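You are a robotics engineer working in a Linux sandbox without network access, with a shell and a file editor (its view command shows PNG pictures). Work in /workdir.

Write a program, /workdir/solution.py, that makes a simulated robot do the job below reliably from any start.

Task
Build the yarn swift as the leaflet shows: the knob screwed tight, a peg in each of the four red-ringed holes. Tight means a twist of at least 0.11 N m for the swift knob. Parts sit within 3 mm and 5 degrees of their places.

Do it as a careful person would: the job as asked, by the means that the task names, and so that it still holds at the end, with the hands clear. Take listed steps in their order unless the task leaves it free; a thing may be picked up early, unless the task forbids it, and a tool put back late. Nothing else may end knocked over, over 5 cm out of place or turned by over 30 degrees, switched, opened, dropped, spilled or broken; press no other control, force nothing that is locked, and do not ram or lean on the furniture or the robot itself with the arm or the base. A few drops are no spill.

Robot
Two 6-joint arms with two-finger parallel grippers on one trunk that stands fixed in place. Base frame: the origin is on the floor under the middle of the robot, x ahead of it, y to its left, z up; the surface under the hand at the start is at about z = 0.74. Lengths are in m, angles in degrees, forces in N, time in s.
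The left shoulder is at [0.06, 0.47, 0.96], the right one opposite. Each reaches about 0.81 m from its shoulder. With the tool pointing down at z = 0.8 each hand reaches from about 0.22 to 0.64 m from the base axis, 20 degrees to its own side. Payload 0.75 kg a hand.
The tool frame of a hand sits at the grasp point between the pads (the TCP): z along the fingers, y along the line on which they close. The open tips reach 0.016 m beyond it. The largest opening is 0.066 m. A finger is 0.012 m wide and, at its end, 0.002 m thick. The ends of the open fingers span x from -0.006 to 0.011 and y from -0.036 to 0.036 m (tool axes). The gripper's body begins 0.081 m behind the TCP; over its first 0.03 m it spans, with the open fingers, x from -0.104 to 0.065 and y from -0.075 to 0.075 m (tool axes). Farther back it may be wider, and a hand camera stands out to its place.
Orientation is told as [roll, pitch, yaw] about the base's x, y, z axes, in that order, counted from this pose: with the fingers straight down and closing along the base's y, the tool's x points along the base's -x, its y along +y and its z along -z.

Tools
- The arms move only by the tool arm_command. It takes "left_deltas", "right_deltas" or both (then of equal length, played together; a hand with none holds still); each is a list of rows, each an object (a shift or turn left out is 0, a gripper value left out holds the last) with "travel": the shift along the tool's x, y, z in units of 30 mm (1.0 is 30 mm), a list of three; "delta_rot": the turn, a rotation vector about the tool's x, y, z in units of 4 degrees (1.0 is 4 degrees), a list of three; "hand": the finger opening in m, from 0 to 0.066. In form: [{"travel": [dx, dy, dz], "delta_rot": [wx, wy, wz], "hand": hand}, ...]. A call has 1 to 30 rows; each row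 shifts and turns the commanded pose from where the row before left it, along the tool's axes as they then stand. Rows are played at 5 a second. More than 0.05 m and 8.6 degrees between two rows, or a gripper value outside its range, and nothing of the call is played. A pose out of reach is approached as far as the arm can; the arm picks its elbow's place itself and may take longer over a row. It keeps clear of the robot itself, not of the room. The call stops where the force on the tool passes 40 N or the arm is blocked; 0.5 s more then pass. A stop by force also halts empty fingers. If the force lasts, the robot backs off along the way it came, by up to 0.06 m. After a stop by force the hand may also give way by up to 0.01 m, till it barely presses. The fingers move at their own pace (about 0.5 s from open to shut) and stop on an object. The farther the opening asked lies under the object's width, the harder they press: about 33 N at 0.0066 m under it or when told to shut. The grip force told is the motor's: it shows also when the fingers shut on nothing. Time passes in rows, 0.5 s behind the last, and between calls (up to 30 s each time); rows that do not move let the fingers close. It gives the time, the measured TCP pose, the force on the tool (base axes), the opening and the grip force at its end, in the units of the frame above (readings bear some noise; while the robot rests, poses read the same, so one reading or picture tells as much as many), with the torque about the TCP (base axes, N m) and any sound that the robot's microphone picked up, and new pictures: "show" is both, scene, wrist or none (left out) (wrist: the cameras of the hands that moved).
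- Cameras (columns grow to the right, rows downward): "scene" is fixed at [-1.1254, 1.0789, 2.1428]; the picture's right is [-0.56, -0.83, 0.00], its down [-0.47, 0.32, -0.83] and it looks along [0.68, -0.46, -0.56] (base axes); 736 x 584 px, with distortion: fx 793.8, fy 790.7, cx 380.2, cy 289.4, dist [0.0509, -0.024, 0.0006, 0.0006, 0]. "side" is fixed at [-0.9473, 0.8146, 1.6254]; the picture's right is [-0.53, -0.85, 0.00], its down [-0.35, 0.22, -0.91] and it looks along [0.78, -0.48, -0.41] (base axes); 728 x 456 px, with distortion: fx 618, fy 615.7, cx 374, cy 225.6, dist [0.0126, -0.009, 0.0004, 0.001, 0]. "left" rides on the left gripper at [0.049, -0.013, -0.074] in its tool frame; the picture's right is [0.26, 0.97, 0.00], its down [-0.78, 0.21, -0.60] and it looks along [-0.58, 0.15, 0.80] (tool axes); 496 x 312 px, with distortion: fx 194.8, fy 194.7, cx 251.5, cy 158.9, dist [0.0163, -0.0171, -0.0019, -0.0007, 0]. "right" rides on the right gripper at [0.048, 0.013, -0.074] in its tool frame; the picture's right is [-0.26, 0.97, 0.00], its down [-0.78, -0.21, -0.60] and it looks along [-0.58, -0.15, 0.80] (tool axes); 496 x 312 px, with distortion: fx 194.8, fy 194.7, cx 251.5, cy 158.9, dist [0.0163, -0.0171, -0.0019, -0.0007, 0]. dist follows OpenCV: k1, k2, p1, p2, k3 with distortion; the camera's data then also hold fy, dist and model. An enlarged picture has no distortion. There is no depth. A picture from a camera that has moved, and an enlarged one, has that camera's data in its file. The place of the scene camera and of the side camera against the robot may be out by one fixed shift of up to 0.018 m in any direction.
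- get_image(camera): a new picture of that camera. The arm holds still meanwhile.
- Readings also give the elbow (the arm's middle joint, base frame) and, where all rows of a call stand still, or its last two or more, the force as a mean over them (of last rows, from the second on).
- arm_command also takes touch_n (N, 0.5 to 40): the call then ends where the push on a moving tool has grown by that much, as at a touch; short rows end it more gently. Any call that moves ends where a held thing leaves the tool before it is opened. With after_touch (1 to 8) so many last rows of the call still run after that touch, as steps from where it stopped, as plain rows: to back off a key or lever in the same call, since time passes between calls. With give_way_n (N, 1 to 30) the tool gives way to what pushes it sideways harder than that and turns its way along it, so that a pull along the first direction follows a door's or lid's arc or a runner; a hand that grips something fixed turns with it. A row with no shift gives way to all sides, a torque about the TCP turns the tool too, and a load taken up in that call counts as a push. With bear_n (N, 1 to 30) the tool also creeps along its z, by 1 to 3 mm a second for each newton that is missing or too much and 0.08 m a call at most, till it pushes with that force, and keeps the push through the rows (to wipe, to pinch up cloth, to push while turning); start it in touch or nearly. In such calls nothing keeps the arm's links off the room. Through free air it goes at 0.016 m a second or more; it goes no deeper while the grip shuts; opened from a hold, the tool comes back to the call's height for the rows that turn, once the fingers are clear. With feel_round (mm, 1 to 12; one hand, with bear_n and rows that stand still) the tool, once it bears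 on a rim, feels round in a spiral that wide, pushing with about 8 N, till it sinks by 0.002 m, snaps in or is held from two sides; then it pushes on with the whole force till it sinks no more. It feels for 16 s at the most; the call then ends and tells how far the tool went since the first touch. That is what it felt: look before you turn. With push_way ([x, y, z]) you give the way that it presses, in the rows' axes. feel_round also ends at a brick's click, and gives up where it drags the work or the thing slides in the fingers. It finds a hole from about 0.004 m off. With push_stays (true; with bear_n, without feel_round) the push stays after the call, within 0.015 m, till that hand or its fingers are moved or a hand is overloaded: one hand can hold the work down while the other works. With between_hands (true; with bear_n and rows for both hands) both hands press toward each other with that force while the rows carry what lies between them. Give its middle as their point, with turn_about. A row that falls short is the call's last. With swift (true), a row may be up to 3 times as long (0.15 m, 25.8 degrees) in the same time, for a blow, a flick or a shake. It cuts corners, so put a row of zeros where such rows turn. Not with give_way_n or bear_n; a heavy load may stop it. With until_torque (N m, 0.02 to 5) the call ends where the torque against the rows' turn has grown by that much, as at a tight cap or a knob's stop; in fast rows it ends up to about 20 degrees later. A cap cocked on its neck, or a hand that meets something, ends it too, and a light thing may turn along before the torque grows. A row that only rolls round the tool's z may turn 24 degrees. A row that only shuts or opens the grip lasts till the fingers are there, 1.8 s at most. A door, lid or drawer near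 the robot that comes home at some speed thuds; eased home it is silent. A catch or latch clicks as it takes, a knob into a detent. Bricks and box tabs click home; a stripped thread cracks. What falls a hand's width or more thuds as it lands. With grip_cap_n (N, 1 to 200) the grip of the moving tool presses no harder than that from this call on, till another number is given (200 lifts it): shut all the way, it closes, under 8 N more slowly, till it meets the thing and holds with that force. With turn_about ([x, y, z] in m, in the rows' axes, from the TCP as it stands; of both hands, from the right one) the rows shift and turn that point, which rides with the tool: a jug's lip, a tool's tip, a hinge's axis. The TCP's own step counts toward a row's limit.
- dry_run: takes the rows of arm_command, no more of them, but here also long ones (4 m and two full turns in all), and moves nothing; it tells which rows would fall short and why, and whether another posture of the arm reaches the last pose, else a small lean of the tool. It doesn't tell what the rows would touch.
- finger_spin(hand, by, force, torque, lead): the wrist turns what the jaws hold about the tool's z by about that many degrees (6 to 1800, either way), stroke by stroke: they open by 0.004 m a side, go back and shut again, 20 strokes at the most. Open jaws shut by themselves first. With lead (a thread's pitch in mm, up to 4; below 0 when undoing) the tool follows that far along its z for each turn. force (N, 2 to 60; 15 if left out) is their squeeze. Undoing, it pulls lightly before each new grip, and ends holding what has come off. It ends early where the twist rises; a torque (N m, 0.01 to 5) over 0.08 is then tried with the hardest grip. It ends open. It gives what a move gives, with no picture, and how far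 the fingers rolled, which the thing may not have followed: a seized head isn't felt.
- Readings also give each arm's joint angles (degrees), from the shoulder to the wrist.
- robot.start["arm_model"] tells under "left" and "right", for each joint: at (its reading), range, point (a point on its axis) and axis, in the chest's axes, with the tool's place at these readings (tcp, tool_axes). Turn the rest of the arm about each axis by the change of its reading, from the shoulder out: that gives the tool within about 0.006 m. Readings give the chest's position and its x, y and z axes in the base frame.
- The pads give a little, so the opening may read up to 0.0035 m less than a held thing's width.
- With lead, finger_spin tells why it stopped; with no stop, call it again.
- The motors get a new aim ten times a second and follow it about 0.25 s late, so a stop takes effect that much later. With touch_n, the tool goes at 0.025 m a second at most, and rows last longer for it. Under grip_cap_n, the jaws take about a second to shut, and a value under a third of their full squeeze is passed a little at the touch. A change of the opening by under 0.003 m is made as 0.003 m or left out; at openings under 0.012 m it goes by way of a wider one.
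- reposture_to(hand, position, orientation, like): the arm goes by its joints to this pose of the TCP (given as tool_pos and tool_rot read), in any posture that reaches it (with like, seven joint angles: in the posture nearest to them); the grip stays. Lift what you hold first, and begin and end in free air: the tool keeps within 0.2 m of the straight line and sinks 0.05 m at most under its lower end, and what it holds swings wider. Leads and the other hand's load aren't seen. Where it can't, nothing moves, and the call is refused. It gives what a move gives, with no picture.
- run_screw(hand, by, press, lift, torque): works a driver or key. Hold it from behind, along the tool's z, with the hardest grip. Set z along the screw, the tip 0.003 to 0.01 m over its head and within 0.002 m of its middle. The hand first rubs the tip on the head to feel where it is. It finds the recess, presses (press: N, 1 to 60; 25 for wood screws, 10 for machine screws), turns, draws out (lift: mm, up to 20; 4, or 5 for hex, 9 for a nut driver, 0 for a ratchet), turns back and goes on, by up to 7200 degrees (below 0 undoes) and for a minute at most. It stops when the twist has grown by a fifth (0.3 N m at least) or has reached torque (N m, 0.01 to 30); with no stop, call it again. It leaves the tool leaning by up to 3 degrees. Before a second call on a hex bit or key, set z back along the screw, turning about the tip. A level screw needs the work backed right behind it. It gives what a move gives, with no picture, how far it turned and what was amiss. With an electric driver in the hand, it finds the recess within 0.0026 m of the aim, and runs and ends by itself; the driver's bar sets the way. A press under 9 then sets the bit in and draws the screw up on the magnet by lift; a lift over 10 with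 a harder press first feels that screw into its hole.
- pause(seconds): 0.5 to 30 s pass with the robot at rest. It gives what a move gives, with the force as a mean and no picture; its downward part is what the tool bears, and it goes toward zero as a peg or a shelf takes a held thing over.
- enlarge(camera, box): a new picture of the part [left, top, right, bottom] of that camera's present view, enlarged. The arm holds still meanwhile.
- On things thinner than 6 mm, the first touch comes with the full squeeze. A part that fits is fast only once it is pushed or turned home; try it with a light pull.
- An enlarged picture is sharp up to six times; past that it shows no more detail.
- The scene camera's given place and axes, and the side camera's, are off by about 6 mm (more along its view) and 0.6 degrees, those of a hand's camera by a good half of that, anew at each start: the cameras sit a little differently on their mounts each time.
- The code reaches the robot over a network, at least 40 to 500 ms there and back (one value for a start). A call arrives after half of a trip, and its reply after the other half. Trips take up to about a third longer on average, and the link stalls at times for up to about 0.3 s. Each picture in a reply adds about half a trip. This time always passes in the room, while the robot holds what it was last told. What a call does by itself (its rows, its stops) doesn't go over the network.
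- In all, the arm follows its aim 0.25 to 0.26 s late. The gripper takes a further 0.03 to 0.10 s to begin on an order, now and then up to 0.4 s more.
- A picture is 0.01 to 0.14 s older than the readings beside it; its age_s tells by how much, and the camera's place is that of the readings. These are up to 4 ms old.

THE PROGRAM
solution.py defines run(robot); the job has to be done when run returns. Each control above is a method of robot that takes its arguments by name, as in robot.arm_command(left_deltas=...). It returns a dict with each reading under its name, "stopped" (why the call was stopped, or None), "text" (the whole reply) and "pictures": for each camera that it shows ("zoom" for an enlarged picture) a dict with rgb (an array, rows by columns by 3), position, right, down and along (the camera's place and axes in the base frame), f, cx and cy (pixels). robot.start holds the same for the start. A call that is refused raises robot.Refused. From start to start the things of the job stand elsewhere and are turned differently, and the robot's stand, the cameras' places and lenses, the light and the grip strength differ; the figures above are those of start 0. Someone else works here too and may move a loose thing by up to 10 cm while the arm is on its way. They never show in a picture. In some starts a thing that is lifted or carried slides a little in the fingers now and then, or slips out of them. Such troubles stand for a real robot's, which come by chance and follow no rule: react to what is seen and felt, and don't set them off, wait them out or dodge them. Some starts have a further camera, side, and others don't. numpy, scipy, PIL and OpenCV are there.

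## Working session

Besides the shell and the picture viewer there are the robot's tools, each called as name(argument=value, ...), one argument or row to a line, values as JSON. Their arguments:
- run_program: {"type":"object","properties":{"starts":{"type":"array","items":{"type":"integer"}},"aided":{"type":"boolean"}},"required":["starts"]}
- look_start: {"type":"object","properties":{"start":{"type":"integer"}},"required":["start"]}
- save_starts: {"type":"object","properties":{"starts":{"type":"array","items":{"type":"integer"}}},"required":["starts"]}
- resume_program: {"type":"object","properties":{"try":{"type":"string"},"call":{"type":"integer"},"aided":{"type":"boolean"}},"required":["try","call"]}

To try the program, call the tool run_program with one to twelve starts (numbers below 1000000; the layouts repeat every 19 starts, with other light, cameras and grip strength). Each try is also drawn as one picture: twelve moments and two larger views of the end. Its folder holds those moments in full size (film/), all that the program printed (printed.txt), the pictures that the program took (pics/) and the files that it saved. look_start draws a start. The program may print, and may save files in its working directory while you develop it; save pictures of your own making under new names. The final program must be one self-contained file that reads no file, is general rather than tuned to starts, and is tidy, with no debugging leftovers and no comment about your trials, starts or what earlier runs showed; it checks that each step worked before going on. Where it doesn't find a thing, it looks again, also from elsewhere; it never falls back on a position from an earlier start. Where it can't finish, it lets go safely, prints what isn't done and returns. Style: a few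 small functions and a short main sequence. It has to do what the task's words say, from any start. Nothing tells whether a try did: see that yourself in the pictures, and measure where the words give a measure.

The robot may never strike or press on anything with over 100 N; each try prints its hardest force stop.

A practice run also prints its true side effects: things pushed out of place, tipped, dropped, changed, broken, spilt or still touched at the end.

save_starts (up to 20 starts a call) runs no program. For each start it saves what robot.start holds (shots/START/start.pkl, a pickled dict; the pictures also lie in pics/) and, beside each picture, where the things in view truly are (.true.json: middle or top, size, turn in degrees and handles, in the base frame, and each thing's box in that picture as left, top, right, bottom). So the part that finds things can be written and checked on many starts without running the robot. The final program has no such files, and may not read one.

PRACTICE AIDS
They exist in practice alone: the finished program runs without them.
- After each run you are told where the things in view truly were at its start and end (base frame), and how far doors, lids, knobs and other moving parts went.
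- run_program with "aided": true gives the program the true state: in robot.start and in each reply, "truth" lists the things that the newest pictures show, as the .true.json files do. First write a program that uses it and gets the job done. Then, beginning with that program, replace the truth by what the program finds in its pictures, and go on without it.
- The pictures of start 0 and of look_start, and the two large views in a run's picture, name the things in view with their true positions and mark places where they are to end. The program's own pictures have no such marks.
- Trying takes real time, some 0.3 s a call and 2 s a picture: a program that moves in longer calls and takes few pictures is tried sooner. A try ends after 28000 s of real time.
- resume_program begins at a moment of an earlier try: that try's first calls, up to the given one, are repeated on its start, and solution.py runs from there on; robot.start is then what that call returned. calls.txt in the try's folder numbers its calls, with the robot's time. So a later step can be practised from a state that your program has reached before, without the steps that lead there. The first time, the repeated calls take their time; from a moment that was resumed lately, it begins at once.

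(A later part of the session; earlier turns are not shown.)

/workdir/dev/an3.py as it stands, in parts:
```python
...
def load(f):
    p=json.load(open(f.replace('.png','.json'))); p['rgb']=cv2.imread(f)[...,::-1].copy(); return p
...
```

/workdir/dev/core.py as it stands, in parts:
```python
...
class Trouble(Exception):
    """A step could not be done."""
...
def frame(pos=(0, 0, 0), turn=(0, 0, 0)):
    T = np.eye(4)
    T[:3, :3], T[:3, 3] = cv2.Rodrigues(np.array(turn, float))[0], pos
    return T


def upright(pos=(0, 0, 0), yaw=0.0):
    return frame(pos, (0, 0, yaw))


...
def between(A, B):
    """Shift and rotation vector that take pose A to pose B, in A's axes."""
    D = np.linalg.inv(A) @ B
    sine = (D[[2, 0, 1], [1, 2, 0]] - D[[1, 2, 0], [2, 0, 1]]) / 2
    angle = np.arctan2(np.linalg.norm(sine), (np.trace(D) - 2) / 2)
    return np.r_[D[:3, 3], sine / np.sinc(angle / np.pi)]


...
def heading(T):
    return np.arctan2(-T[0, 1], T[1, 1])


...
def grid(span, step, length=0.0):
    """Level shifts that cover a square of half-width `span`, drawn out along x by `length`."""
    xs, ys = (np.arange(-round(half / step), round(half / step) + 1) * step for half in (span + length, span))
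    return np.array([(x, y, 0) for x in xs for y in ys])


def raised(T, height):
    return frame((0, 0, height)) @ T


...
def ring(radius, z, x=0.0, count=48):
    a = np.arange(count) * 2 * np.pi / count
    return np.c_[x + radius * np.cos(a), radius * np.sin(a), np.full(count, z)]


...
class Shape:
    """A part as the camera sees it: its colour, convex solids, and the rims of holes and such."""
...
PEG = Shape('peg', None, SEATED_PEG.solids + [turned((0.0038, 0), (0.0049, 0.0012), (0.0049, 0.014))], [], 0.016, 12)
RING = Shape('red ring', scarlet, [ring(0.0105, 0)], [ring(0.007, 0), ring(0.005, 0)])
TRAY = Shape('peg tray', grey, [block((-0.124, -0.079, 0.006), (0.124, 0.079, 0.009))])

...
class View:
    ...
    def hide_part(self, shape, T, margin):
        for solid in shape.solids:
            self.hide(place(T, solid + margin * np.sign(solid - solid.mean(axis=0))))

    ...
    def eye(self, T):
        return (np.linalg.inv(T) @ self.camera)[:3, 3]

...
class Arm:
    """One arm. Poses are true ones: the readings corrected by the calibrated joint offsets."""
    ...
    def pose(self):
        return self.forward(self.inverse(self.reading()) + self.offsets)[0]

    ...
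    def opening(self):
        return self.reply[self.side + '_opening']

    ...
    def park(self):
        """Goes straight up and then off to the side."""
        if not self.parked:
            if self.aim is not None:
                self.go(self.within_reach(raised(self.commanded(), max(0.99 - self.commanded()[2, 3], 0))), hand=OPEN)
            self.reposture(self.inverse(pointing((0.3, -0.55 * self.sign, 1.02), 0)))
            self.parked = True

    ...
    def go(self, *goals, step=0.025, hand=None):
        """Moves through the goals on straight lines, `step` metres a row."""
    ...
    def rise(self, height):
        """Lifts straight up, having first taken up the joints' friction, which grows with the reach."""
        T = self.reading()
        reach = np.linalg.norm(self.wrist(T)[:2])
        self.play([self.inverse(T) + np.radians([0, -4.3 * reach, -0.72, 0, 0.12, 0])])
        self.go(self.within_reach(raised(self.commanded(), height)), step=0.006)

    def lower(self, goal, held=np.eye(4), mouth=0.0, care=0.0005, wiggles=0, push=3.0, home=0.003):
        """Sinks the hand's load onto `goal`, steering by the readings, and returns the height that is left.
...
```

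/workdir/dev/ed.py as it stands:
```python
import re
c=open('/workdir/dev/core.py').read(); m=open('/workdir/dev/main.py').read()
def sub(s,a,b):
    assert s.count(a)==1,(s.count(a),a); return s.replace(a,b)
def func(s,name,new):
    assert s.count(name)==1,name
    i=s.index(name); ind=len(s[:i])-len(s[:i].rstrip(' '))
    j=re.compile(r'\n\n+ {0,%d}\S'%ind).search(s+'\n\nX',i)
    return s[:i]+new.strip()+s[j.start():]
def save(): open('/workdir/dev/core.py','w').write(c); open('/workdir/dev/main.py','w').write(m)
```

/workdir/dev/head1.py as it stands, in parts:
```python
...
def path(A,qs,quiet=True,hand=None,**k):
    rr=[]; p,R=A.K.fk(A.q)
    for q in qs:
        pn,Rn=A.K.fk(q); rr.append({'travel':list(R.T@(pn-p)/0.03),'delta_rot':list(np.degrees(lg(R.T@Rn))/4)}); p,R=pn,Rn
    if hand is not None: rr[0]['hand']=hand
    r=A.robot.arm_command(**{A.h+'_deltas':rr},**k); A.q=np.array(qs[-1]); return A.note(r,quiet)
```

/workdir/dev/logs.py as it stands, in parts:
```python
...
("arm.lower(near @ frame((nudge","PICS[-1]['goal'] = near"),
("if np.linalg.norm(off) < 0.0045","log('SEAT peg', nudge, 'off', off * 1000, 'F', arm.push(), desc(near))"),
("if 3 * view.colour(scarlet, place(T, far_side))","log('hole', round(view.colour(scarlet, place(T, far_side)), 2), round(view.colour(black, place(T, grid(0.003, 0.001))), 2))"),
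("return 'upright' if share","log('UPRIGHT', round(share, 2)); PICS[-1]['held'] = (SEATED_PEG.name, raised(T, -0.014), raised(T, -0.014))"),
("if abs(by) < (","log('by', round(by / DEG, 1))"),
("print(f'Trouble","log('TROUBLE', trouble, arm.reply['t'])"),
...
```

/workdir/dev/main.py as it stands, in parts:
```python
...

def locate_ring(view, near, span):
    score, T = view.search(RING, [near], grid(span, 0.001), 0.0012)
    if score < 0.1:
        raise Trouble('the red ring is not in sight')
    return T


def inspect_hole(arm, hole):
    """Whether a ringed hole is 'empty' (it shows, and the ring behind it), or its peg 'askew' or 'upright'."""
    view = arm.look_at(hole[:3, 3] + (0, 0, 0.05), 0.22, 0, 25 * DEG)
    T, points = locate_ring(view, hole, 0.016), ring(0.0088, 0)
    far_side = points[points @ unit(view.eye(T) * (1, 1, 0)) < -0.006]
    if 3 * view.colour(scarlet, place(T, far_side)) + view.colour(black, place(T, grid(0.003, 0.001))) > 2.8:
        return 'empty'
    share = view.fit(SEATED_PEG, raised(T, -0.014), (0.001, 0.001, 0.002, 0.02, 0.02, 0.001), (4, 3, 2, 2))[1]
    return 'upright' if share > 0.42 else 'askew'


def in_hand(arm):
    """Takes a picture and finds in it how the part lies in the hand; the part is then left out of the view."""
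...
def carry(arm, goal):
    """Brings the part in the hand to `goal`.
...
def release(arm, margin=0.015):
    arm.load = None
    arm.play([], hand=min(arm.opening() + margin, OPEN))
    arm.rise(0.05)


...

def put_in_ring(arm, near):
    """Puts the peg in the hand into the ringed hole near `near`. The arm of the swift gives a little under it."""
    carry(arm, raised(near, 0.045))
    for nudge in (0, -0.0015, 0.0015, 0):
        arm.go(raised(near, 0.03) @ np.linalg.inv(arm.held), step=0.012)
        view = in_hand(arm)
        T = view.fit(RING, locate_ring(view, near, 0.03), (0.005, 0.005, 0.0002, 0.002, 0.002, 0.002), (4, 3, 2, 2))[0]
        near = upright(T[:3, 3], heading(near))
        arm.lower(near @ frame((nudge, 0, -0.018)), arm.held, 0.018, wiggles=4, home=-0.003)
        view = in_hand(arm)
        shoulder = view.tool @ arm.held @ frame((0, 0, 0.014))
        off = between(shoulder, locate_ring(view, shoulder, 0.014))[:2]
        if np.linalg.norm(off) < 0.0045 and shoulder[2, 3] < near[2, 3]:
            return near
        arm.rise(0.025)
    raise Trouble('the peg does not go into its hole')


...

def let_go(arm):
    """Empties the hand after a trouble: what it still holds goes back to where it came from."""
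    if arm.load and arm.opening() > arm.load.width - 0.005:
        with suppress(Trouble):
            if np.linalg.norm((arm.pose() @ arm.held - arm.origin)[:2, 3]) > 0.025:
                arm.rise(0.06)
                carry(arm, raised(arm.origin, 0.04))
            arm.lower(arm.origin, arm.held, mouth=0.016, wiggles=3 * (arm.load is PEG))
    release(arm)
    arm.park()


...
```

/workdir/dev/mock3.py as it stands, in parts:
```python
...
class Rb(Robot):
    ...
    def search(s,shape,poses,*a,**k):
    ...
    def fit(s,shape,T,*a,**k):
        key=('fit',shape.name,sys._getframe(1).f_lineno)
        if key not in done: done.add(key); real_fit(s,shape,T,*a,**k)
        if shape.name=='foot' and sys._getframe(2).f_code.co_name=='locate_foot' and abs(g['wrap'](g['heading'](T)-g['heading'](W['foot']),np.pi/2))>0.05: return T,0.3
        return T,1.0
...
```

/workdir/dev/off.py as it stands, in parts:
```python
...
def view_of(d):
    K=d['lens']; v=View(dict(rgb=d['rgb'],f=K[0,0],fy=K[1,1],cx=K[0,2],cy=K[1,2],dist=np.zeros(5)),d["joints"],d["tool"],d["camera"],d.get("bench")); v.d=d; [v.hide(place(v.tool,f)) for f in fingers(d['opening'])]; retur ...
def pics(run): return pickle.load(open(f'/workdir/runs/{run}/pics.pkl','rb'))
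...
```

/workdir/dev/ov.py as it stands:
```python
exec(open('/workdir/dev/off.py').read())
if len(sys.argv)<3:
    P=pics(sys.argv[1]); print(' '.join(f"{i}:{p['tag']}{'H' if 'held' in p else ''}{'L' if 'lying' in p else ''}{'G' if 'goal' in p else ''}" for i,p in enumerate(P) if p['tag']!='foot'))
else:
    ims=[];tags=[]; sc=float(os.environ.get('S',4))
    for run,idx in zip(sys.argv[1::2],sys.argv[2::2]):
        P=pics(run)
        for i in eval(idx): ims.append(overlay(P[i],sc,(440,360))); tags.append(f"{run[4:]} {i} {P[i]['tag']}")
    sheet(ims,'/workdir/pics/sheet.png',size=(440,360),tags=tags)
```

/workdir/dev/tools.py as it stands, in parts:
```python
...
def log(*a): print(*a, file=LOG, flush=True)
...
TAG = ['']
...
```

```bash
cd /workdir; sed -n 630,722p runs/053_start99/log.txt | cut -c1-190; grep -h "left the tool" runs/0[3-5]*/printed.txt | cut -c1-30 | sort | uniq -c
```

```text
   r 1 991.8 at [ 479.6 -329.8  838.1] yaw 53.7 tilt [ -9.  -11.9] lag [-1.5 -0.6 -0.6] [ 0.   0.1 -0.2  0.  -0.1  0.1] F [1.8, -0.5, 2.4] open 0.0316  
   r 1 993.0 at [ 479.6 -329.5  834.8] yaw 53.7 tilt [ -9.  -11.8] lag [-0.9 -0.7  0.2] [-0.   0.1 -0.1  0.3 -0.2 -0.2] F [1.0, -0.8, 2.7] open 0.0316  
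   r 1 994.2 at [ 478.5 -328.9  831.1] yaw 53.6 tilt [ -8.8 -12. ] lag [-1.5 -0.4 -0.3] [ 0.   0.1 -0.2  0.  -0.1  0. ] F [2.2, 0.6, 3.4] open 0.0316  
   r 1 995.4 at [ 478.1 -328.8  827.7] yaw 53.5 tilt [ -8.9 -12. ] lag [-2.2 -0.1 -1.5] [-0.1  0.1 -0.5 -0.1  0.2 -0. ] F [1.2, 0.9, 2.7] open 0.0316  
   r 1 996.5 at [ 478.2 -328.8  825.4] yaw 53.6 tilt [ -8.8 -12. ] lag [-2.7  0.2 -1.8] [-0.1  0.1 -0.6 -0.2  0.4  0. ] F [1.6, 0.3, 2.5] open 0.0316  
   r 1 997.7 at [ 477.1 -330.1  821.5] yaw 53.9 tilt [ -8.4 -11.7] lag [-4.3 -0.8 -3.7] [-0.1 -0.  -0.7  0.1  0.2 -0. ] F [-2.0, -1.0, 1.9] open 0.0316  
   r 1 998.9 at [ 477.  -330.3  819.9] yaw 53.9 tilt [ -8.3 -11.6] lag [-4.4 -1.  -3.3] [-0.1 -0.1 -0.6  0.3 -0.1 -0.2] F [-2.3, -0.2, 1.8] open 0.0316  
   r 1 1000.1 at [ 477.6 -330.4  817.9] yaw 53.8 tilt [ -8.4 -11.6] lag [-3.8 -1.1 -3.3] [-0.1 -0.1 -0.6  0.3  0.1 -0.3] F [-1.9, -1.0, 2.8] open 0.0316  
   r 1 1001.2 at [ 477.5 -330.2  816.7] yaw 53.8 tilt [ -8.4 -11.6] lag [-3.9 -0.9 -2.5] [-0.1 -0.  -0.5  0.5 -0.1 -0.5] F [-1.3, 0.2, 2.1] open 0.0316  
   r 1 1002.4 at [ 477.6 -330.4  814.6] yaw 53.8 tilt [ -8.4 -11.6] lag [-3.8 -1.1 -2.6] [-0.1 -0.  -0.5  0.5 -0.1 -0.5] F [-2.4, -0.5, 2.3] open 0.0316  
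   r 1 1003.6 at [ 478.5 -330.2  813.5] yaw 53.7 tilt [ -8.5 -11.6] lag [-2.9 -0.8 -1.7] [-0.1  0.  -0.3  0.6 -0.1 -0.6] F [-0.7, 0.4, 3.2] open 0.0316  
   r 1 1004.8 at [ 478.4 -330.   810.8] yaw 53.8 tilt [ -8.5 -11.6] lag [-2.9 -0.6 -2.4] [-0.1 -0.1 -0.3  0.5 -0.1 -0.5] F [-0.3, -0.5, 2.9] open 0.0316  
   r 1 1006.0 at [ 478.4 -329.9  808.2] yaw 53.9 tilt [ -8.3 -11.6] lag [-2.9 -0.6 -3. ] [-0.1 -0.2 -0.2  0.5 -0.2 -0.4] F [-1.1, 1.0, 2.4] open 0.0316  
   r 0 1007.1 at [ 478.4 -330.   808.1] yaw 53.9 tilt [ -8.3 -11.6] lag [-2.9 -0.7 -3.1] [-0.1 -0.2 -0.2  0.5 -0.2 -0.3] F [-1.5, 0.0, 2.9] open 0.0146  
   r 1 1008.3 at [ 478.6 -329.7  809. ] yaw 53.9 tilt [ -8.2 -11.7] lag [ -8.4  -1.9 -15.8] [-0.  -1.7 -0.6 -0.  -0.1 -0. ] F [-0.7, -0.1, -4.1] open 0.0146  
   r 6 1010.5 at [ 478.9 -329.9  843.3] yaw 53.8 tilt [ -8.5 -11.6] lag [ -8.1  -2.1 -16.6] [-0.  -1.5 -1.1 -0.   0.5 -0. ] F [0.7, 0.4, -5.9] open 0.0146  
held peg 0.7 [-0.08 -0.13 -0.15] [ 0.01 -0.02  0.  ] [13.6 -0.1 56.6]
   r 25 1016.7 at [ 292.3 -124.9  894.8] yaw 38.5 tilt [-10.6  -7.9] lag [-3.5 -4.4 -6.2] [-0.1 -0.2 -0.8  0.1 -0.1  0.1] F [-1.8, -4.2, 0.7] open 0.0146  
   r 2 1018.1 at [ 294.3 -121.6  884.5] yaw 38.6 tilt [-11.   -8.5] lag [-1.6 -1.1 -1.5] [-0.1 -0.1 -0.2  0.1 -0.2  0.2] F [0.6, 1.0, 1.8] open 0.0146  
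held peg 0.75 [ 0.16 -0.09 -0.01] [-0.01  0.02  0.  ] [13.5 -0.2 56.7]
ring 0.82 [ 292.6 -121.   797.8] yaw 38.1 tilt [0. 0.]
FAKE MISS (-0.007, 0)
   r 1 1019.7 at [ 290.8 -125.3  879.1] yaw 38.0 tilt [-10.7  -8. ] lag [-0.1 -2.  -6.9] [ 0.1 -1.   0.1  0.1 -0.2  0. ] F [2.1, 3.0, 0.8] open 0.0146  
   r 1 1020.9 at [ 287.6 -125.7  876.6] yaw 38.0 tilt [-10.6  -8. ] lag [-0.8 -2.6 -9.4] [ 0.1 -1.3  0.1 -0.  -0.4 -0.1] F [2.9, 3.3, 0.1] open 0.0146  
   r 1 1022.0 at [ 287.6 -125.1  874.2] yaw 38.3 tilt [-10.9  -8.7] lag [-0.9 -2.3 -6.6] [ 0.1 -0.9  0.  -0.2 -0.4  0.3] F [1.7, 3.5, -0.1] open 0.0146  
   r 1 1023.2 at [ 287.2 -125.1  871.5] yaw 38.5 tilt [-11.   -9.3] lag [-1.2 -2.  -4.7] [ 0.2 -0.5 -0.2 -0.5 -0.1  0.7] F [1.9, 1.6, 0.5] open 0.0146  
   r 1 1024.4 at [ 287.4 -124.3  870.5] yaw 38.3 tilt [-11.3  -9.6] lag [-1.2 -0.7 -1.8] [ 0.1 -0.1 -0.2 -0.5  0.   0.6] F [0.1, 0.8, 1.9] open 0.0146  
   r 1 1025.6 at [ 288.2 -125.9  870.1] yaw 38.3 tilt [-11.6  -9.2] lag [-0.4 -0.9 -2.2] [ 0.  -0.2 -0.2  0.   0.1  0.1] F [-1.0, -0.6, 1.0] open 0.0146  
   r 1 1026.7 at [ 287.8 -126.1  867. ] yaw 38.3 tilt [-11.4  -9.1] lag [-0.1 -1.3 -1.8] [ 0.1 -0.2 -0.1  0.   0.   0.2] F [0.3, 0.8, 1.8] open 0.0146  
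   r 1 1027.9 at [ 287.4 -126.1  865.2] yaw 38.3 tilt [-11.5  -9.1] lag [-0.1 -1.6 -0.9] [ 0.   0.1 -0.3  0.2  0.1  0.1] F [0.2, 0.3, 3.0] open 0.0146  
   r 1 1029.1 at [ 286.7 -126.8  859.9] yaw 38.2 tilt [-11.2  -8.6] lag [-0.7 -2.6 -3.8] [ 0.  -0.3 -0.4  0.3  0.1 -0.1] F [-2.2, -2.7, 1.0] open 0.0146  
   r 1 1030.3 at [ 285.7 -125.7  859.4] yaw 38.1 tilt [-10.8  -8.9] lag [-2.4 -2.7 -4.3] [ 0.  -0.2 -0.6 -0.3  0.2  0.2] F [-0.5, -0.8, 1.1] open 0.0146  
   r 1 1031.4 at [ 287.8 -126.8  859.7] yaw 38.1 tilt [-11.2  -8.7] lag [-1.9 -3.9 -4. ] [-0.  -0.1 -0.7  0.2  0.1 -0.1] F [-0.8, -0.9, 1.8] open 0.0146  
   r 1 1032.6 at [ 287.  -126.   859.5] yaw 38.1 tilt [-11.2  -8.7] lag [-2.4 -4.3 -4.2] [-0.1 -0.  -0.8  0.3  0.1 -0.3] F [-0.6, -0.8, 0.9] open 0.0146  
   r 1 1033.8 at [ 287.  -126.2  858.9] yaw 38.1 tilt [-11.1  -8.6] lag [-2.8 -5.2 -4.8] [-0.1 -0.  -0.9  0.4  0.  -0.4] F [-1.9, -2.9, 1.6] open 0.0146  
   r 1 1035.0 at [ 287.  -125.9  858. ] yaw 38.1 tilt [-11.1  -8.6] lag [-3.3 -5.6 -5.7] [-0.1 -0.1 -1.   0.5  0.1 -0.5] F [-3.0, -4.3, 0.1] open 0.0146  
   r 1 1036.1 at [ 287.1 -125.7  858.1] yaw 38.1 tilt [-11.1  -8.6] lag [-3.7 -6.  -5.6] [-0.2 -0.1 -1.1  0.5 -0.  -0.7] F [-2.9, -4.1, 0.3] open 0.0146  
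   r 1 1037.3 at [ 287.8 -124.4  858. ] yaw 38.6 tilt [-11.2  -8.9] lag [-3.5 -5.1 -5.7] [-0.2 -0.2 -1.   0.5  0.1 -0.3] F [-1.1, -1.9, 1.6] open 0.0146  
   r 1 1038.5 at [ 287.7 -124.2  857.8] yaw 38.3 tilt [-10.9  -9.1] lag [-3.1 -3.8 -5.9] [-0.1 -0.4 -0.7 -0.1  0.1  0.2] F [-4.2, -5.0, 0.3] open 0.0146  
   r 1 1039.7 at [ 288.4 -124.8  858.3] yaw 38.3 tilt [-10.8  -9. ] lag [-2.3 -3.  -5.4] [ 0.1 -0.5 -0.3 -0.5 -0.2  0.6] F [-1.1, -1.2, 0.0] open 0.0146  
   r 1 1040.8 at [ 289.3 -125.1  858.2] yaw 38.2 tilt [-11.2  -8.8] lag [-0.7 -2.5 -5.5] [ 0.1 -0.7 -0.  -0.1 -0.3  0.3] F [1.6, 1.7, 0.9] open 0.0146  
   r 1 1042.0 at [ 288.1 -124.7  857.9] yaw 38.2 tilt [-11.2  -8.8] lag [-0.3 -1.7 -5.8] [ 0.1 -0.9  0.2 -0.  -0.3  0.2] F [2.3, 3.7, -0.6] open 0.0146  
   r 1 1043.2 at [ 287.3 -125.7  856.7] yaw 38.3 tilt [-11.1  -8.8] lag [-0.7 -2.1 -5. ] [ 0.1 -0.7  0.2 -0.1 -0.6  0.3] F [1.1, 2.7, 0.8] open 0.0146  
   r 1 1044.3 at [ 287.2 -125.   855. ] yaw 38.4 tilt [-11.3  -9.4] lag [-0.9 -1.5 -4.7] [ 0.  -0.5 -0.2 -0.1  0.2  0.3] F [1.4, 0.7, 1.3] open 0.0146  
   r 1 1045.5 at [ 287.4 -124.5  854.7] yaw 38.3 tilt [-11.4  -9.6] lag [-0.6 -1.  -3. ] [ 0.1 -0.3 -0.2 -0.1  0.2  0.3] F [1.5, 1.7, 2.3] open 0.0146  
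   r 1 1046.7 at [ 287.2 -124.7  854.1] yaw 38.3 tilt [-11.5  -9.7] lag [-0.8 -1.2 -1.6] [ 0.  -0.1 -0.2 -0.1  0.1  0.2] F [1.1, 1.5, 2.4] open 0.0146  
   r 1 1047.9 at [ 287.3 -124.7  853. ] yaw 38.3 tilt [-11.5  -9.8] lag [-0.7 -1.2 -0.7] [ 0.1  0.1 -0.3 -0.2  0.1  0.4] F [0.5, 1.0, 2.9] open 0.0146  
   r 1 1049.0 at [ 287.1 -124.6  851. ] yaw 38.3 tilt [-11.5  -9.8] lag [-0.9 -1.1 -0.7] [ 0.   0.1 -0.3 -0.2  0.1  0.4] F [0.3, 0.7, 2.5] open 0.0146  
   r 1 1050.2 at [ 286.9 -125.   849.6] yaw 38.4 tilt [-11.6  -9.9] lag [-1.1 -1.5 -0.1] [ 0.   0.3 -0.4 -0.2  0.2  0.5] F [0.8, 1.5, 3.3] open 0.0146  
   r 1 1051.3 at [ 286.9 -125.1  847.5] yaw 38.2 tilt [-11.6  -9.8] lag [-1.1 -1.6 -0.2] [ 0.   0.3 -0.5 -0.1  0.2  0.2] F [0.0, 0.1, 4.2] open 0.0146  
   r 1 1052.5 at [ 287.1 -124.7  847.1] yaw 38.2 tilt [-11.7  -9.9] lag [-0.9 -1.2  1.4] [-0.   0.4 -0.3 -0.1 -0.   0.1] F [-0.1, 0.1, 6.6] open 0.0146  
   r 24 1058.3 at [ 287.2 -124.9  846.7] yaw 38.6 tilt [-11.9 -10.2] lag [-0.7 -0.1  1. ] [-0.1  0.4 -0.4  0.1  0.5  0.2] F [-1.5, -1.9, 7.0] open 0.0146  
   r 24 1064.1 at [ 286.6 -127.   846.5] yaw 38.5 tilt [-11.9 -10.1] lag [-0.9 -0.7  0.8] [-0.1  0.4 -0.5  0.1  0.5  0.1] F [-0.3, -0.8, 5.3] open 0.0146  
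   r 24 1070.0 at [ 287.6 -126.9  846.2] yaw 38.6 tilt [-11.8 -10.2] lag [ 0.1 -0.7  0.5] [ 0.1  0.3 -0.4 -0.   0.5  0.5] F [-1.7, -2.1, 5.7] open 0.0146  
   r 24 1075.8 at [ 285.2 -128.9  845.6] yaw 38.6 tilt [-11.8 -10. ] lag [-1.7 -2.8 -0.1] [ 0.   0.6 -1.   0.1  0.7  0.3] F [-2.2, -3.5, 6.0] open 0.0146  
held peg 0.6 [0.32 0.02 1.08] [ 0.19 -1.31  0.02] [12.9 -0.2 55.7]
ring 0.08 [ 285.3 -128.   802.1] yaw 38.5 tilt [-1.7 -2.1]
TROUBLE the red ring is not in sight 1075.8
   r 1 1077.2 at [ 285.4 -128.   848.6] yaw 38.7 tilt [-12.  -10.3] lag [ -3.6  -5.3 -11.6] [-0.  -1.2 -0.6 -0.  -0.   0. ] F [1.5, 3.5, -2.6] open 0.0146  
   r 11 1080.4 at [ 284.2 -128.9  906.6] yaw 38.5 tilt [-11.9 -10.1] lag [ -4.8  -6.2 -13.6] [-0.2 -0.9 -1.3  0.1  0.2 -0.4] F [0.3, 0.6, -5.0] open 0.0146  
   r 25 1086.4 at [ 477.5 -329.7  848.8] yaw 53.9 tilt [ -7.3 -10.4] lag [-1.2 -0.6  1.5] [ 0.   0.1  0.2  0.1 -0.8 -0.2] F [1.3, 0.5, 2.3] open 0.0146  
   r 1 1087.6 at [ 478.4 -329.9  841.3] yaw 53.7 tilt [ -7.5 -10.3] lag [-1.3 -1.2  0.5] [ 0.1  0.1  0.1  0.2 -0.6 -0.3] F [0.4, 0.4, 1.3] open 0.0146  
   r 1 1088.7 at [ 478.6 -329.5  835.5] yaw 53.8 tilt [ -7.5 -10.3] lag [-1.3 -1.5 -0.8] [ 0.1 -0.1  0.1  0.2 -0.6 -0.3] F [0.8, 0.3, 2.8] open 0.0146  
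   r 1 1089.9 at [ 479.2 -329.4  832.8] yaw 54.2 tilt [ -7.6 -10.4] lag [-0.8 -1.7 -0.4] [ 0.1 -0.1  0.2  0.3 -0.6  0.1] F [0.4, 0.5, 2.5] open 0.0146  
   r 1 1091.1 at [ 479.6 -329.3  830.6] yaw 54.1 tilt [ -7.6 -10.4] lag [-0.1 -1.8 -0.2] [ 0.2 -0.2  0.4  0.4 -0.8  0.1] F [1.4, 0.5, 3.6] open 0.0146  
   r 1 1092.2 at [ 478.1 -328.9  827. ] yaw 53.8 tilt [ -7.7 -10.4] lag [-1.  -1.6 -1.9] [ 0.1 -0.2  0.1  0.3 -0.3 -0. ] F [2.5, 1.3, 2.0] open 0.0146  
   r 1 1093.4 at [ 477.8 -328.9  826.5] yaw 53.8 tilt [ -7.7 -10.4] lag [-2.  -1.3 -2.4] [ 0.  -0.2 -0.2  0.3 -0.2 -0.1] F [-0.5, -1.2, 2.2] open 0.0146  
   r 1 1094.6 at [ 477.9 -328.8  826.5] yaw 53.9 tilt [ -7.6 -10.4] lag [-2.8 -1.  -2.4] [-0.  -0.1 -0.2  0.4 -0.3 -0.2] F [-3.2, -0.5, 1.2] open 0.0146  
   r 1 1095.8 at [ 477.6 -328.9  825.9] yaw 53.9 tilt [ -7.6 -10.4] lag [-4.  -0.8 -3. ] [-0.1 -0.1 -0.5  0.4 -0.1 -0.3] F [-4.0, -1.0, 0.3] open 0.0146  
   r 1 1096.9 at [ 477.8 -328.5  826. ] yaw 54.1 tilt [ -7.6 -10.6] lag [-4.9 -0.4 -2.9] [-0.1  0.  -0.7  0.  -0.1  0.2] F [-2.2, -0.5, 1.2] open 0.0146  
   r 1 1098.1 at [ 478.2 -329.8  825.4] yaw 54.0 tilt [ -7.6 -10.6] lag [-5.4 -1.  -3.5] [-0.   0.1 -0.8 -0.2 -0.   0.4] F [-4.4, -1.2, 1.6] open 0.0146  
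   r 1 1099.3 at [ 478.1 -330.   824.4] yaw 54.0 tilt [ -7.5 -10.6] lag [-6.1 -1.9 -4.4] [ 0.1 -0.  -1.  -0.3 -0.   0.7] F [-5.5, -1.1, 1.2] open 0.0146  
   r 1 1100.4 at [ 478.6 -329.8  824.1] yaw 54.0 tilt [ -7.5 -10.6] lag [-6.3 -2.5 -4.7] [ 0.3 -0.  -1.  -0.5 -0.1  1. ] F [-5.7, -1.2, 0.9] open 0.0146  
   r 1 1101.6 at [ 478.9 -328.8  824.3] yaw 53.5 tilt [ -7.6 -10.2] lag [-6.3 -2.2 -4.5] [ 0.  -0.  -0.8  0.2 -0.2 -0.2] F [-4.6, -2.3, 1.3] open 0.0146  
   r 1 1102.8 at [ 480.  -328.7  822.9] yaw 53.9 tilt [ -7.7 -10.3] lag [-5.1 -1.9 -3.9] [ 0.  -0.1 -0.6  0.2 -0.3 -0. ] F [-4.7, -1.5, 1.0] open 0.0146  
   r 1 1103.9 at [ 481.2 -328.1  821.3] yaw 54.0 tilt [ -8.  -10.4] lag [-4.  -1.4 -3.5] [-0.  -0.1 -0.5  0.2 -0.1  0.1] F [-1.7, -0.1, 2.3] open 0.0146  
   r 1 1105.1 at [ 481.8 -327.8  821. ] yaw 54.0 tilt [ -8.1 -10.4] lag [-3.4 -1.1 -1.9] [-0.   0.  -0.4  0.2 -0.2  0.1] F [-1.1, -0.4, 4.4] open 0.0146  
   r 1 1106.2 at [ 482.2 -327.6  820.9] yaw 53.9 tilt [ -8.3 -10.4] lag [-3.  -0.9  0. ] [-0.1  0.3 -0.4  0.3 -0.3 -0.1] F [-4.5, -1.1, 7.2] open 0.0146  
   r 24 1112.1 at [ 482.7 -327.2  820.5] yaw 54.0 tilt [ -8.8 -10.8] lag [ 0.4  0.5 -0.3] [-0.  -0.1 -0.  -0.2  0.2  0.5] F [-1.2, -0.2, 4.5] open 0.0146  
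   r 1 1113.2 at [ 482.7 -327.2  820.4] yaw 54.0 tilt [ -8.8 -10.8] lag [0.4 0.5 1.6] [-0.   0.2  0.  -0.1 -0.1  0.4] F [1.3, -0.1, 8.3] open 0.0146  
   r 24 1119.0 at [ 479.4 -330.3  820. ] yaw 53.8 tilt [ -9.  -10.8] lag [ 0.7 -1.   1.2] [ 0.2  0.2 -0.1 -0.2  0.2  0.5] F [-0.3, -0.5, 6.1] open 0.0146  
   r 24 1124.9 at [ 477.5 -331.1  818.7] yaw 53.8 tilt [ -8.9 -10.7] lag [ 0.2 -2.4 -0.1] [ 0.4  0.1 -0.3 -0.3  0.3  0.6] F [2.0, -1.2, 6.3] open 0.0146  
   r 0 1126.9 at [ 478.  -331.1  818.9] yaw 53.7 tilt [ -9.  -10.8] lag [ 0.7 -2.4  0.1] [ 0.4  0.1 -0.3 -0.3  0.4  0.7] F [3.3, 1.4, -0.8] open 0.0296  
   r 1 1128.0 at [ 478.2 -331.1  820.3] yaw 54.0 tilt [ -9.1 -10.9] lag [ -8.   -2.2 -15.3] [ 0.  -1.5 -0.7 -0.1  0.   0.3] F [4.7, 2.0, -2.6] open 0.0296  
   r 9 1130.8 at [ 480.2 -330.8  868.3] yaw 53.8 tilt [ -9.  -10.8] lag [ -6.   -1.9 -17.3] [ 0.  -1.8 -0.7 -0.   0.2  0.2] F [0.0, 0.2, -4.1] open 0.0296  
   r 5 1132.8 at [ 483.3 -331.7  972.2] yaw 53.9 tilt [ -9.  -10.8] lag [ -2.9  -2.9 -17.8] [ 0.3 -1.5 -1.1 -0.1  0.3  0.5] F [0.7, 0.3, -4.3] open 0.0657  
   r 23 1140.6 at [ 365.9  -58.3 1017.2] yaw 50.9 tilt [0.5 0.8] lag [ 2.3 -1.7 -9.4] [ 0.3 -0.6 -0.8  0.1  0.4 -0.1] F [-6.7, -9.1, -3.7] open 0.0657  
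lying swift 0.65 [413.2 -28.3 781.8] yaw -142.2 tilt [ 0. -0.]
foot at 0.73 0.82 [413.5 -28.2 740. ] yaw -142.3 tilt [-0.  0.] [0.3 0.1 0. ]
by -0.2
   r 12 1144.9 at [ 242.6 -182.1  957.8] yaw 56.0 tilt [-12.9 -18.9] lag [ 0.7 -2.2 -8. ] [ 0.3 -1.2 -0.1  0.  -0.2  0.2] F [3.2, 4.0, 0.6] open 0.0657  
ring 0.89 [ 294.7 -121.2  797.8] yaw 37.8 tilt [0. 0.]
hole 0.86 2.2
      2 <run_path>.Trouble: the left a
     10 Trouble: the left arm stopped 
```

```bash
cd /workdir; S=3 python3 dev/ov.py 053_start99 "[65,66,67,68,72,73]" >/dev/null
```

```text
(no output)
```

View /workdir/pics/sheet.png

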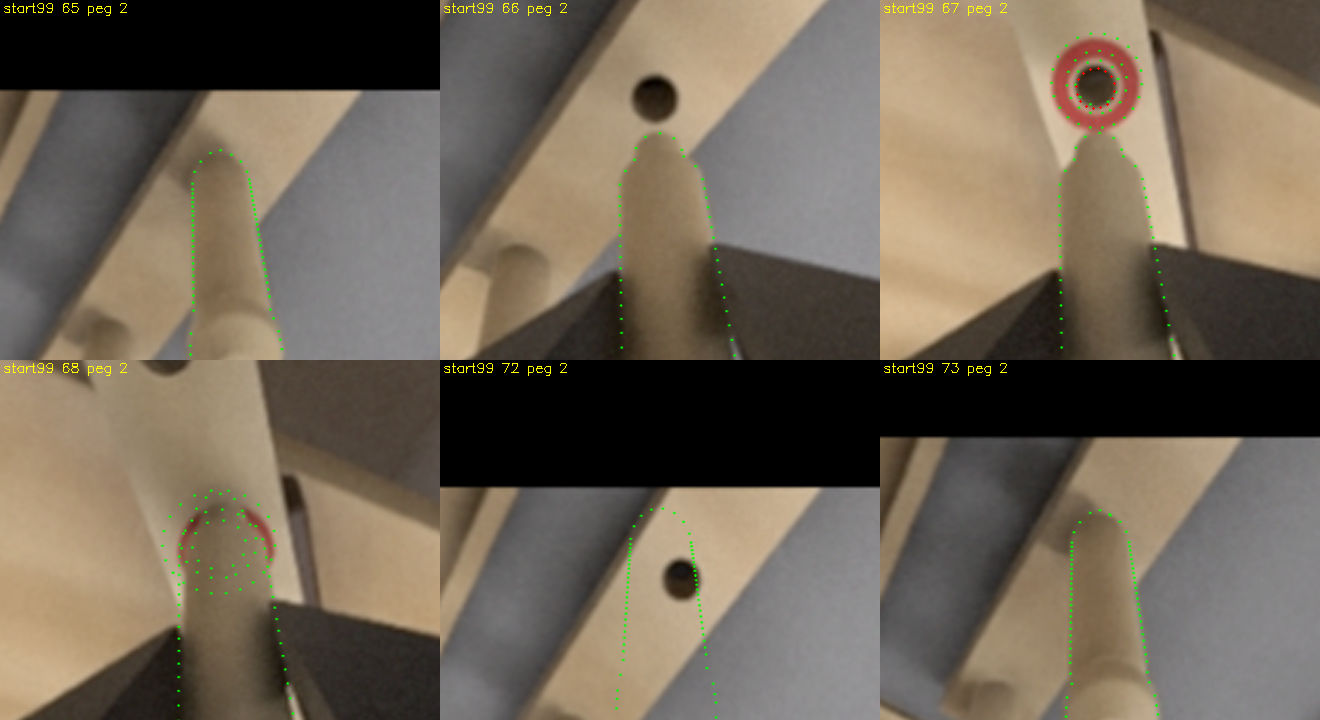

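```bash
cd /workdir; python3 - <<'EOF'
exec(open('/workdir/dev/ed.py').read())
c=sub(c,"""TRAY = Shape(""","""SOCKET = Shape('hole in the rack', black, [ring(0.0053, 0)])
TRAY = Shape(""")
m=func(m,"def locate_ring(",'''
def locate_hole(view, shape, near, span):
    score, T = view.search(shape, [near], grid(span, 0.001), 0.0012)
    if score < 0.1:
        raise Trouble(f'the {shape.name} is not in sight')
    return T
''')
m=sub(m,"locate_ring(view, hole, 0.016)","locate_hole(view, RING, hole, 0.016)")
m=func(m,"def put_in_ring(",'''
def aim_peg(arm, shape, near, span):
    """Holds the peg over the hole near `near`, and tells where that hole is."""
    arm.go(raised(near, 0.03) @ np.linalg.inv(arm.held), step=0.012)
    view, slack = in_hand(arm), (0.005, 0.005, 0.0002, 0.002, 0.002, 0.002)
    T = view.fit(shape, locate_hole(view, shape, near, span), slack, (4, 3, 2, 2))[0]
    return upright(T[:3, 3], heading(near))


def put_in_ring(arm, hole):
    """Puts the peg in the hand into a ringed hole. The arm of the swift gives a little under it."""
    carry(arm, raised(hole, 0.045))
    for nudge in (0, -0.0015, 0.0015) * 2:
        hole = aim_peg(arm, RING, hole, 0.03)
        arm.lower(hole @ frame((nudge, 0, -0.018)), arm.held, 0.018, wiggles=4, home=-0.003)
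        view = in_hand(arm)
        shoulder = view.tool @ arm.held @ frame((0, 0, 0.014))
        with suppress(Trouble):     # a peg that has missed may hide the ring
            off = between(shoulder, locate_hole(view, RING, shoulder, 0.014))[:2]
            if np.linalg.norm(off) < 0.0045 and shoulder[2, 3] < hole[2, 3]:
                return hole
        arm.rise(0.025)
    raise Trouble('the peg does not go into its hole')


def put_back(arm):
    """Sets the part in the hand down where it came from."""
    if np.linalg.norm((arm.pose() @ arm.held - arm.origin)[:2, 3]) > 0.025:
        arm.rise(0.06)
        carry(arm, raised(arm.origin, 0.05))
    if arm.load is not PEG:
        arm.lower(arm.origin, arm.held, mouth=0.016)
        return
    for _ in range(4):
        hole = aim_peg(arm, SOCKET, raised(arm.origin, 0.014), 0.015)
        if arm.lower(raised(hole, -0.014), arm.held, mouth=0.014, wiggles=4) < 0.005:
            return
        in_hand(arm)
        arm.rise(0.025)
''')
m=func(m,"def let_go(",'''
def let_go(arm):
    """Empties the hand after a trouble, and gets it out of the way."""
    if arm.load and arm.opening() > arm.load.width - 0.005:
        with suppress(Trouble):
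            put_back(arm)
    release(arm)
    arm.park()
''')
save()
EOF
sed -i 's/("arm.lower(near @ frame((nudge","PICS\[-1\]\[.goal.\] = near")/("arm.lower(hole @ frame((nudge","PICS[-1]['"'"'goal'"'"'] = hole")/; s/arm.push(), desc(near))"),/arm.push(), desc(hole), mm(shoulder))"),/' dev/logs.py
sed -i 's/^("if abs(by) < (",/("if arm.lower(raised(hole, -0.014)","log('"'"'PUTBACK'"'"', between(raised(arm.origin, 0.014), hole)[:3] * 1000); PICS[-1]['"'"'goal'"'"'] = hole"),\n&/' dev/logs.py
grep -n "nudge\|PUTBACK" dev/logs.py; grep -n "locate_ring" dev/main.py dev/mock3.py; sed -n 1,80p dev/mock3.py
```

```text
17:("arm.lower(goal @ frame((nudge","PICS[-1]['goal'] = goal"),
18:("if sits[0] < left","log('SEAT', arm.load.name, 'nudge', nudge, 'left', round(left * 1000, 1), 'off', between(goal, arm.pose() @ arm.held)[:2] * 1000, 'F', arm.push())"),
22:("arm.lower(hole @ frame((nudge","PICS[-1]['goal'] = hole"),
23:("if np.linalg.norm(off) < 0.0045","log('SEAT peg', nudge, 'off', off * 1000, 'F', arm.push(), desc(hole), mm(shoulder))"),
26:("if arm.lower(raised(hole, -0.014)","log('PUTBACK', between(raised(arm.origin, 0.014), hole)[:3] * 1000); PICS[-1]['goal'] = hole"),
"""Runs solution.py against the kinematic stand-in; vision is stubbed by a tiny world model."""
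import sys; sys.path.insert(0,'/workdir/dev')
from mock import *
os.makedirs('/tmp/mock',exist_ok=True); os.chdir('/tmp/mock')
def up(*names):
    f=sys._getframe(1)
    while f:
        if f.f_code.co_name in names: return f
        f=f.f_back
class Rb(Robot):
    strokes=0
    def reply(s,**k): return dict(Robot.reply(s,**k),stopped=None,text='',left_force=[0,0,0],right_force=[0,0,0],t=s.n,right_wrist_torque=[0,0,0.3])
    def arm_command(s,**k):
        r=Robot.arm_command(s,**k)
        for h in s.K:
            if s.r[h+'_opening']==0:
                f=up('close_on'); r[h+'_opening']=s.r[h+'_opening']=(f.f_locals['width'] if f else 0.032)-0.0015
        if 'until_torque' in k:
            s.strokes+=1
            if s.strokes>2: r['stopped']='torque'
        return r
    def get_image(s,camera):
        p=dict(s.start['pictures'][camera]); P0,Ra=pose(s.start,camera); P1,Rb_=s.P[camera]; D=Rb_@Ra.T
        p['position']=P1+D@(np.array(p['position'])-P0)
        for k in('right','down','along'): p[k]=D@np.array(p[k])
        return s.reply(pictures={camera:p})
for st in sys.argv[1:]:
    g={}; exec(compile(open('/workdir/solution.py').read(),'solution.py','exec'),g); rb=Rb(int(st)); t=time.time()
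    names={'foot':'swift foot','collar':'bearing collar','pale arm':'pale swift arm','dark arm':'dark swift arm','knob':'swift knob','peg tray':'peg tray'}
    W={}
    for k,n in names.items():
        th=[x for x in rb.start['truth'] if x['name']==n]
        if th: th=th[0]; W[k]=g['upright']((*th['centre'][:2],th['foot_top_z'][0]),np.radians(th['yaw']+(90 if k=='peg tray' else 0)))
    W.setdefault('collar',g['upright']((0.5,-0.15,0.74))); W.setdefault('knob',g['upright']((0.4,-0.2,0.74)))
    real_search,real_fit,done=g['View'].search,g['View'].fit,set()
    def search(s,shape,poses,*a,**k):
        key=(shape.name,sys._getframe(1).f_code.co_name,sys._getframe(1).f_lineno)
        if key not in done:
            done.add(key); t0=time.time(); real_search(s,shape,poses,*a,**k)
            if time.time()-t0>1: print('slow',key,round(time.time()-t0,1))
        who=key[1]
        if who=='sight_foot': return 1.0,W['foot']
        if who=='locate_foot':
            W['foot']=g['facing'](g['WORK']@g['upright'](yaw=np.radians(float(os.environ.get('YAW',0)))*('swift' in W)),g['heading'](poses[len(poses)//2]),np.pi/2); return 1.0,W['foot']
        if who in('likeliest','find_tray'): return 1.0,W[shape.name]
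        if who=='locate_swift': return 1.0,W.setdefault('swift',poses[0])
        return 1.0,poses[len(poses)//2]
    def fit(s,shape,T,*a,**k):
        key=('fit',shape.name,sys._getframe(1).f_lineno)
        if key not in done: done.add(key); real_fit(s,shape,T,*a,**k)
        if shape.name=='foot' and sys._getframe(2).f_code.co_name=='locate_foot' and abs(g['wrap'](g['heading'](T)-g['heading'](W['foot']),np.pi/2))>0.05: return T,0.3
        return T,1.0
    real_colour=g['View'].colour
    def colour(s,tint,points):
        real_colour(s,tint,points)
        if tint.__name__ in('scarlet','black'): return 0
        if tint.__name__=='grey': return points[:,1].mean()
        d=points[-1]-points[0]; return abs(d@W['swift'][:3,0])
    real_turn=g['turn_swift']
    def turn_swift(arm,swift,by,*a,**k):
        real_turn(arm,swift,by,*a,**k); W['swift']=W['swift']@g['upright'](yaw=by)
    g['View'].search,g['View'].fit,g['View'].colour,g['turn_swift']=search,fit,colour,turn_swift
    real_put=g['put_on_spindle']; g['put_on_spindle']=lambda *a,**k: real_put(*a,**dict(k,sits=(-1,1)))
    g['run'](rb); print(st,'ok',rb.n,'calls',round(time.time()-t,1),'s')
```

```bash
cd /workdir; python3 - <<'EOF'
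exec(open('/workdir/dev/ed.py').read())
m=func(m,"def put_back(",'''
def put_back(arm):
    """Sets the part in the hand down where it came from. A peg is aimed at its hole in the rack."""
    if np.linalg.norm((arm.pose() @ arm.held - arm.origin)[:2, 3]) > 0.025:
        arm.rise(0.06)
        carry(arm, raised(arm.origin, 0.04))
    if arm.load is PEG:
        with suppress(Trouble):
            for _ in range(3):
                hole = aim_peg(arm, SOCKET, raised(arm.origin, 0.014), 0.015)
                if arm.lower(raised(hole, -0.014), arm.held, mouth=0.014, wiggles=4) < 0.005:
                    return
                in_hand(arm)
                arm.rise(0.025)
    arm.lower(arm.origin, arm.held, mouth=0.016)
''')
save()
EOF
cat > dev/x21.py <<'EOF'


# dev: the first try of every peg is made to miss, and the peg is then put back
_lower = Arm.lower
MISS = [0, set()]
def lower(self, goal, held=np.eye(4), mouth=0.0, care=0.0005, wiggles=0, push=3.0, home=0.003):
    if self.load is PEG and home < 0 and TAG[0] not in MISS[1]:
        shift = [(0.007, 0), (-0.007, 0), (0.005, 0.004), (-0.009, -0.002)][MISS[0] % 4]
        MISS[0] += 1; MISS[1].add(TAG[0])
        log('FAKE MISS', shift)
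        _lower(self, goal @ frame((*shift, 0)), held, mouth, care, wiggles, push, home)
        in_hand(self)
        raise Trouble('faked')
    left = _lower(self, goal, held, mouth, care, wiggles, push, home)
    if self.load is PEG and home > 0:
        log('RACK LEFT', round(left * 1000, 1), wiggles)
    return left
Arm.lower = lower
EOF
awk 'length>120' dev/core.py dev/main.py; python3 dev/logs.py 3000 x21 && timeout 500 python3 dev/mock3.py 0 | grep -v slow | tail -12; grep "RACK LEFT\|PUTBACK" /tmp/mock/log.txt; python3 dev/logs.py 14000 x21
cat > dev/t49.py <<'EOF'
exec(open('/workdir/dev/off.py').read())
# the rack's hole in the picture taken just after lifting a peg
for run in sorted(os.path.basename(r) for r in glob.glob('/workdir/runs/053*')):
    P=pics(run); out=[]
    for i,d in enumerate(P):
        if 'held' in d and 'lying' not in d and d['tag'].startswith('peg'):
            v=view_of(d); v.hide_part(PEG,d['held'][1],0.0005); near=raised(P[i-1]['lying'][1],0.014)
            s,T=v.search(SOCKET,[near],grid(0.015,0.001),0.0012); T,sh=v.fit(SOCKET,T,(0.005, 0.005, 0.0002, 0.002, 0.002, 0.002),(4,3,2,2))
            out.append(f'{s:.2f}/{sh:.2f} {(between(near,T)[:2]*1000).round(1)}')
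    print(run,*out)
EOF
python3 dev/t49.py
```

```text
Trouble: faked.
Trouble: faked.
Trouble: faked.
Trouble: faked.
0 ok 828 calls 19.5 s
PUTBACK [-0.  0.  0.]
RACK LEFT -0.9 4
PUTBACK [0. 0. 0.]
RACK LEFT -0.9 4
PUTBACK [ 0. -0.  0.]
RACK LEFT -0.9 4
PUTBACK [ 0. -0.  0.]
RACK LEFT -0.9 4
053_start100 1.00/0.44 [ 1.  -1.1] 0.92/0.46 [ 1.  -1.6] 1.00/0.45 [-1.2 -1. ] 0.92/0.57 [-0.3 -1.8]
053_start101 1.00/0.93 [-0.6 -0.7] 1.00/0.71 [-1.6  1.5] 1.00/0.93 [-1.   0.4] 1.00/0.82 [-1.4 -0.9]
053_start102 0.99/0.56 [ 0.5 -0.3] 1.00/0.50 [ 1.  -1.1] 0.94/0.63 [ 0.1 -0.1] 0.84/0.70 [-0.2 -2.2]
053_start103 1.00/0.46 [ 0.2 -1.6] 1.00/0.45 [-0.2 -0.8] 1.00/0.52 [-0.4 -1.4] 1.00/0.61 [-0.4 -2.4]
053_start104 0.99/0.58 [ 0.3 -1. ] 0.93/0.61 [ 0.2 -0.6] 1.00/0.56 [-0.1 -0.3] 0.99/0.57 [-0.2 -2.4]
053_start105 0.91/0.57 [-0.  -1.1] 1.00/0.41 [-1.2  0.1] 1.00/0.44 [ 0.7 -0.1] 1.00/0.48 [-0.8 -0.5]
053_start106 0.84/0.70 [-0.  -1.3] 1.00/0.59 [ 1. -2.] 1.00/0.76 [-0.3  0.2] 1.00/0.64 [-0.8 -0.3]
053_start107 1.00/0.54 [0.1 0.5] 0.95/0.52 [-0.3 -0.4] 0.87/0.61 [-0.3  0.2] 1.00/0.50 [ 0.1 -1. ]
053_start93 0.99/0.88 [ 0.4 -1.6] 1.00/1.00 [-0.4 -0.4] 1.00/1.00 [-0.6 -0.3] 1.00/0.90 [-0.7 -1.9]
053_start97 0.93/0.56 [ 0.3 -0.3] 0.78/0.75 [-0.1  0.3] 0.91/0.58 [0.3 1. ] 0.81/0.65 [ 0.4 -1.3]
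053_start98 1.00/0.41 [ 0.9 -0.9] 0.91/0.48 [ 1.3 -3.9] 1.00/0.45 [-0.3  0.5] 1.00/0.44 [ 0.9 -1.5]
053_start99 0.87/0.59 [ 0.3 -0.1] 0.98/0.44 [0.2 0.4] 0.93/0.54 [-0.1 -0.4] 0.97/0.54 [ 0.3 -0.2]
```

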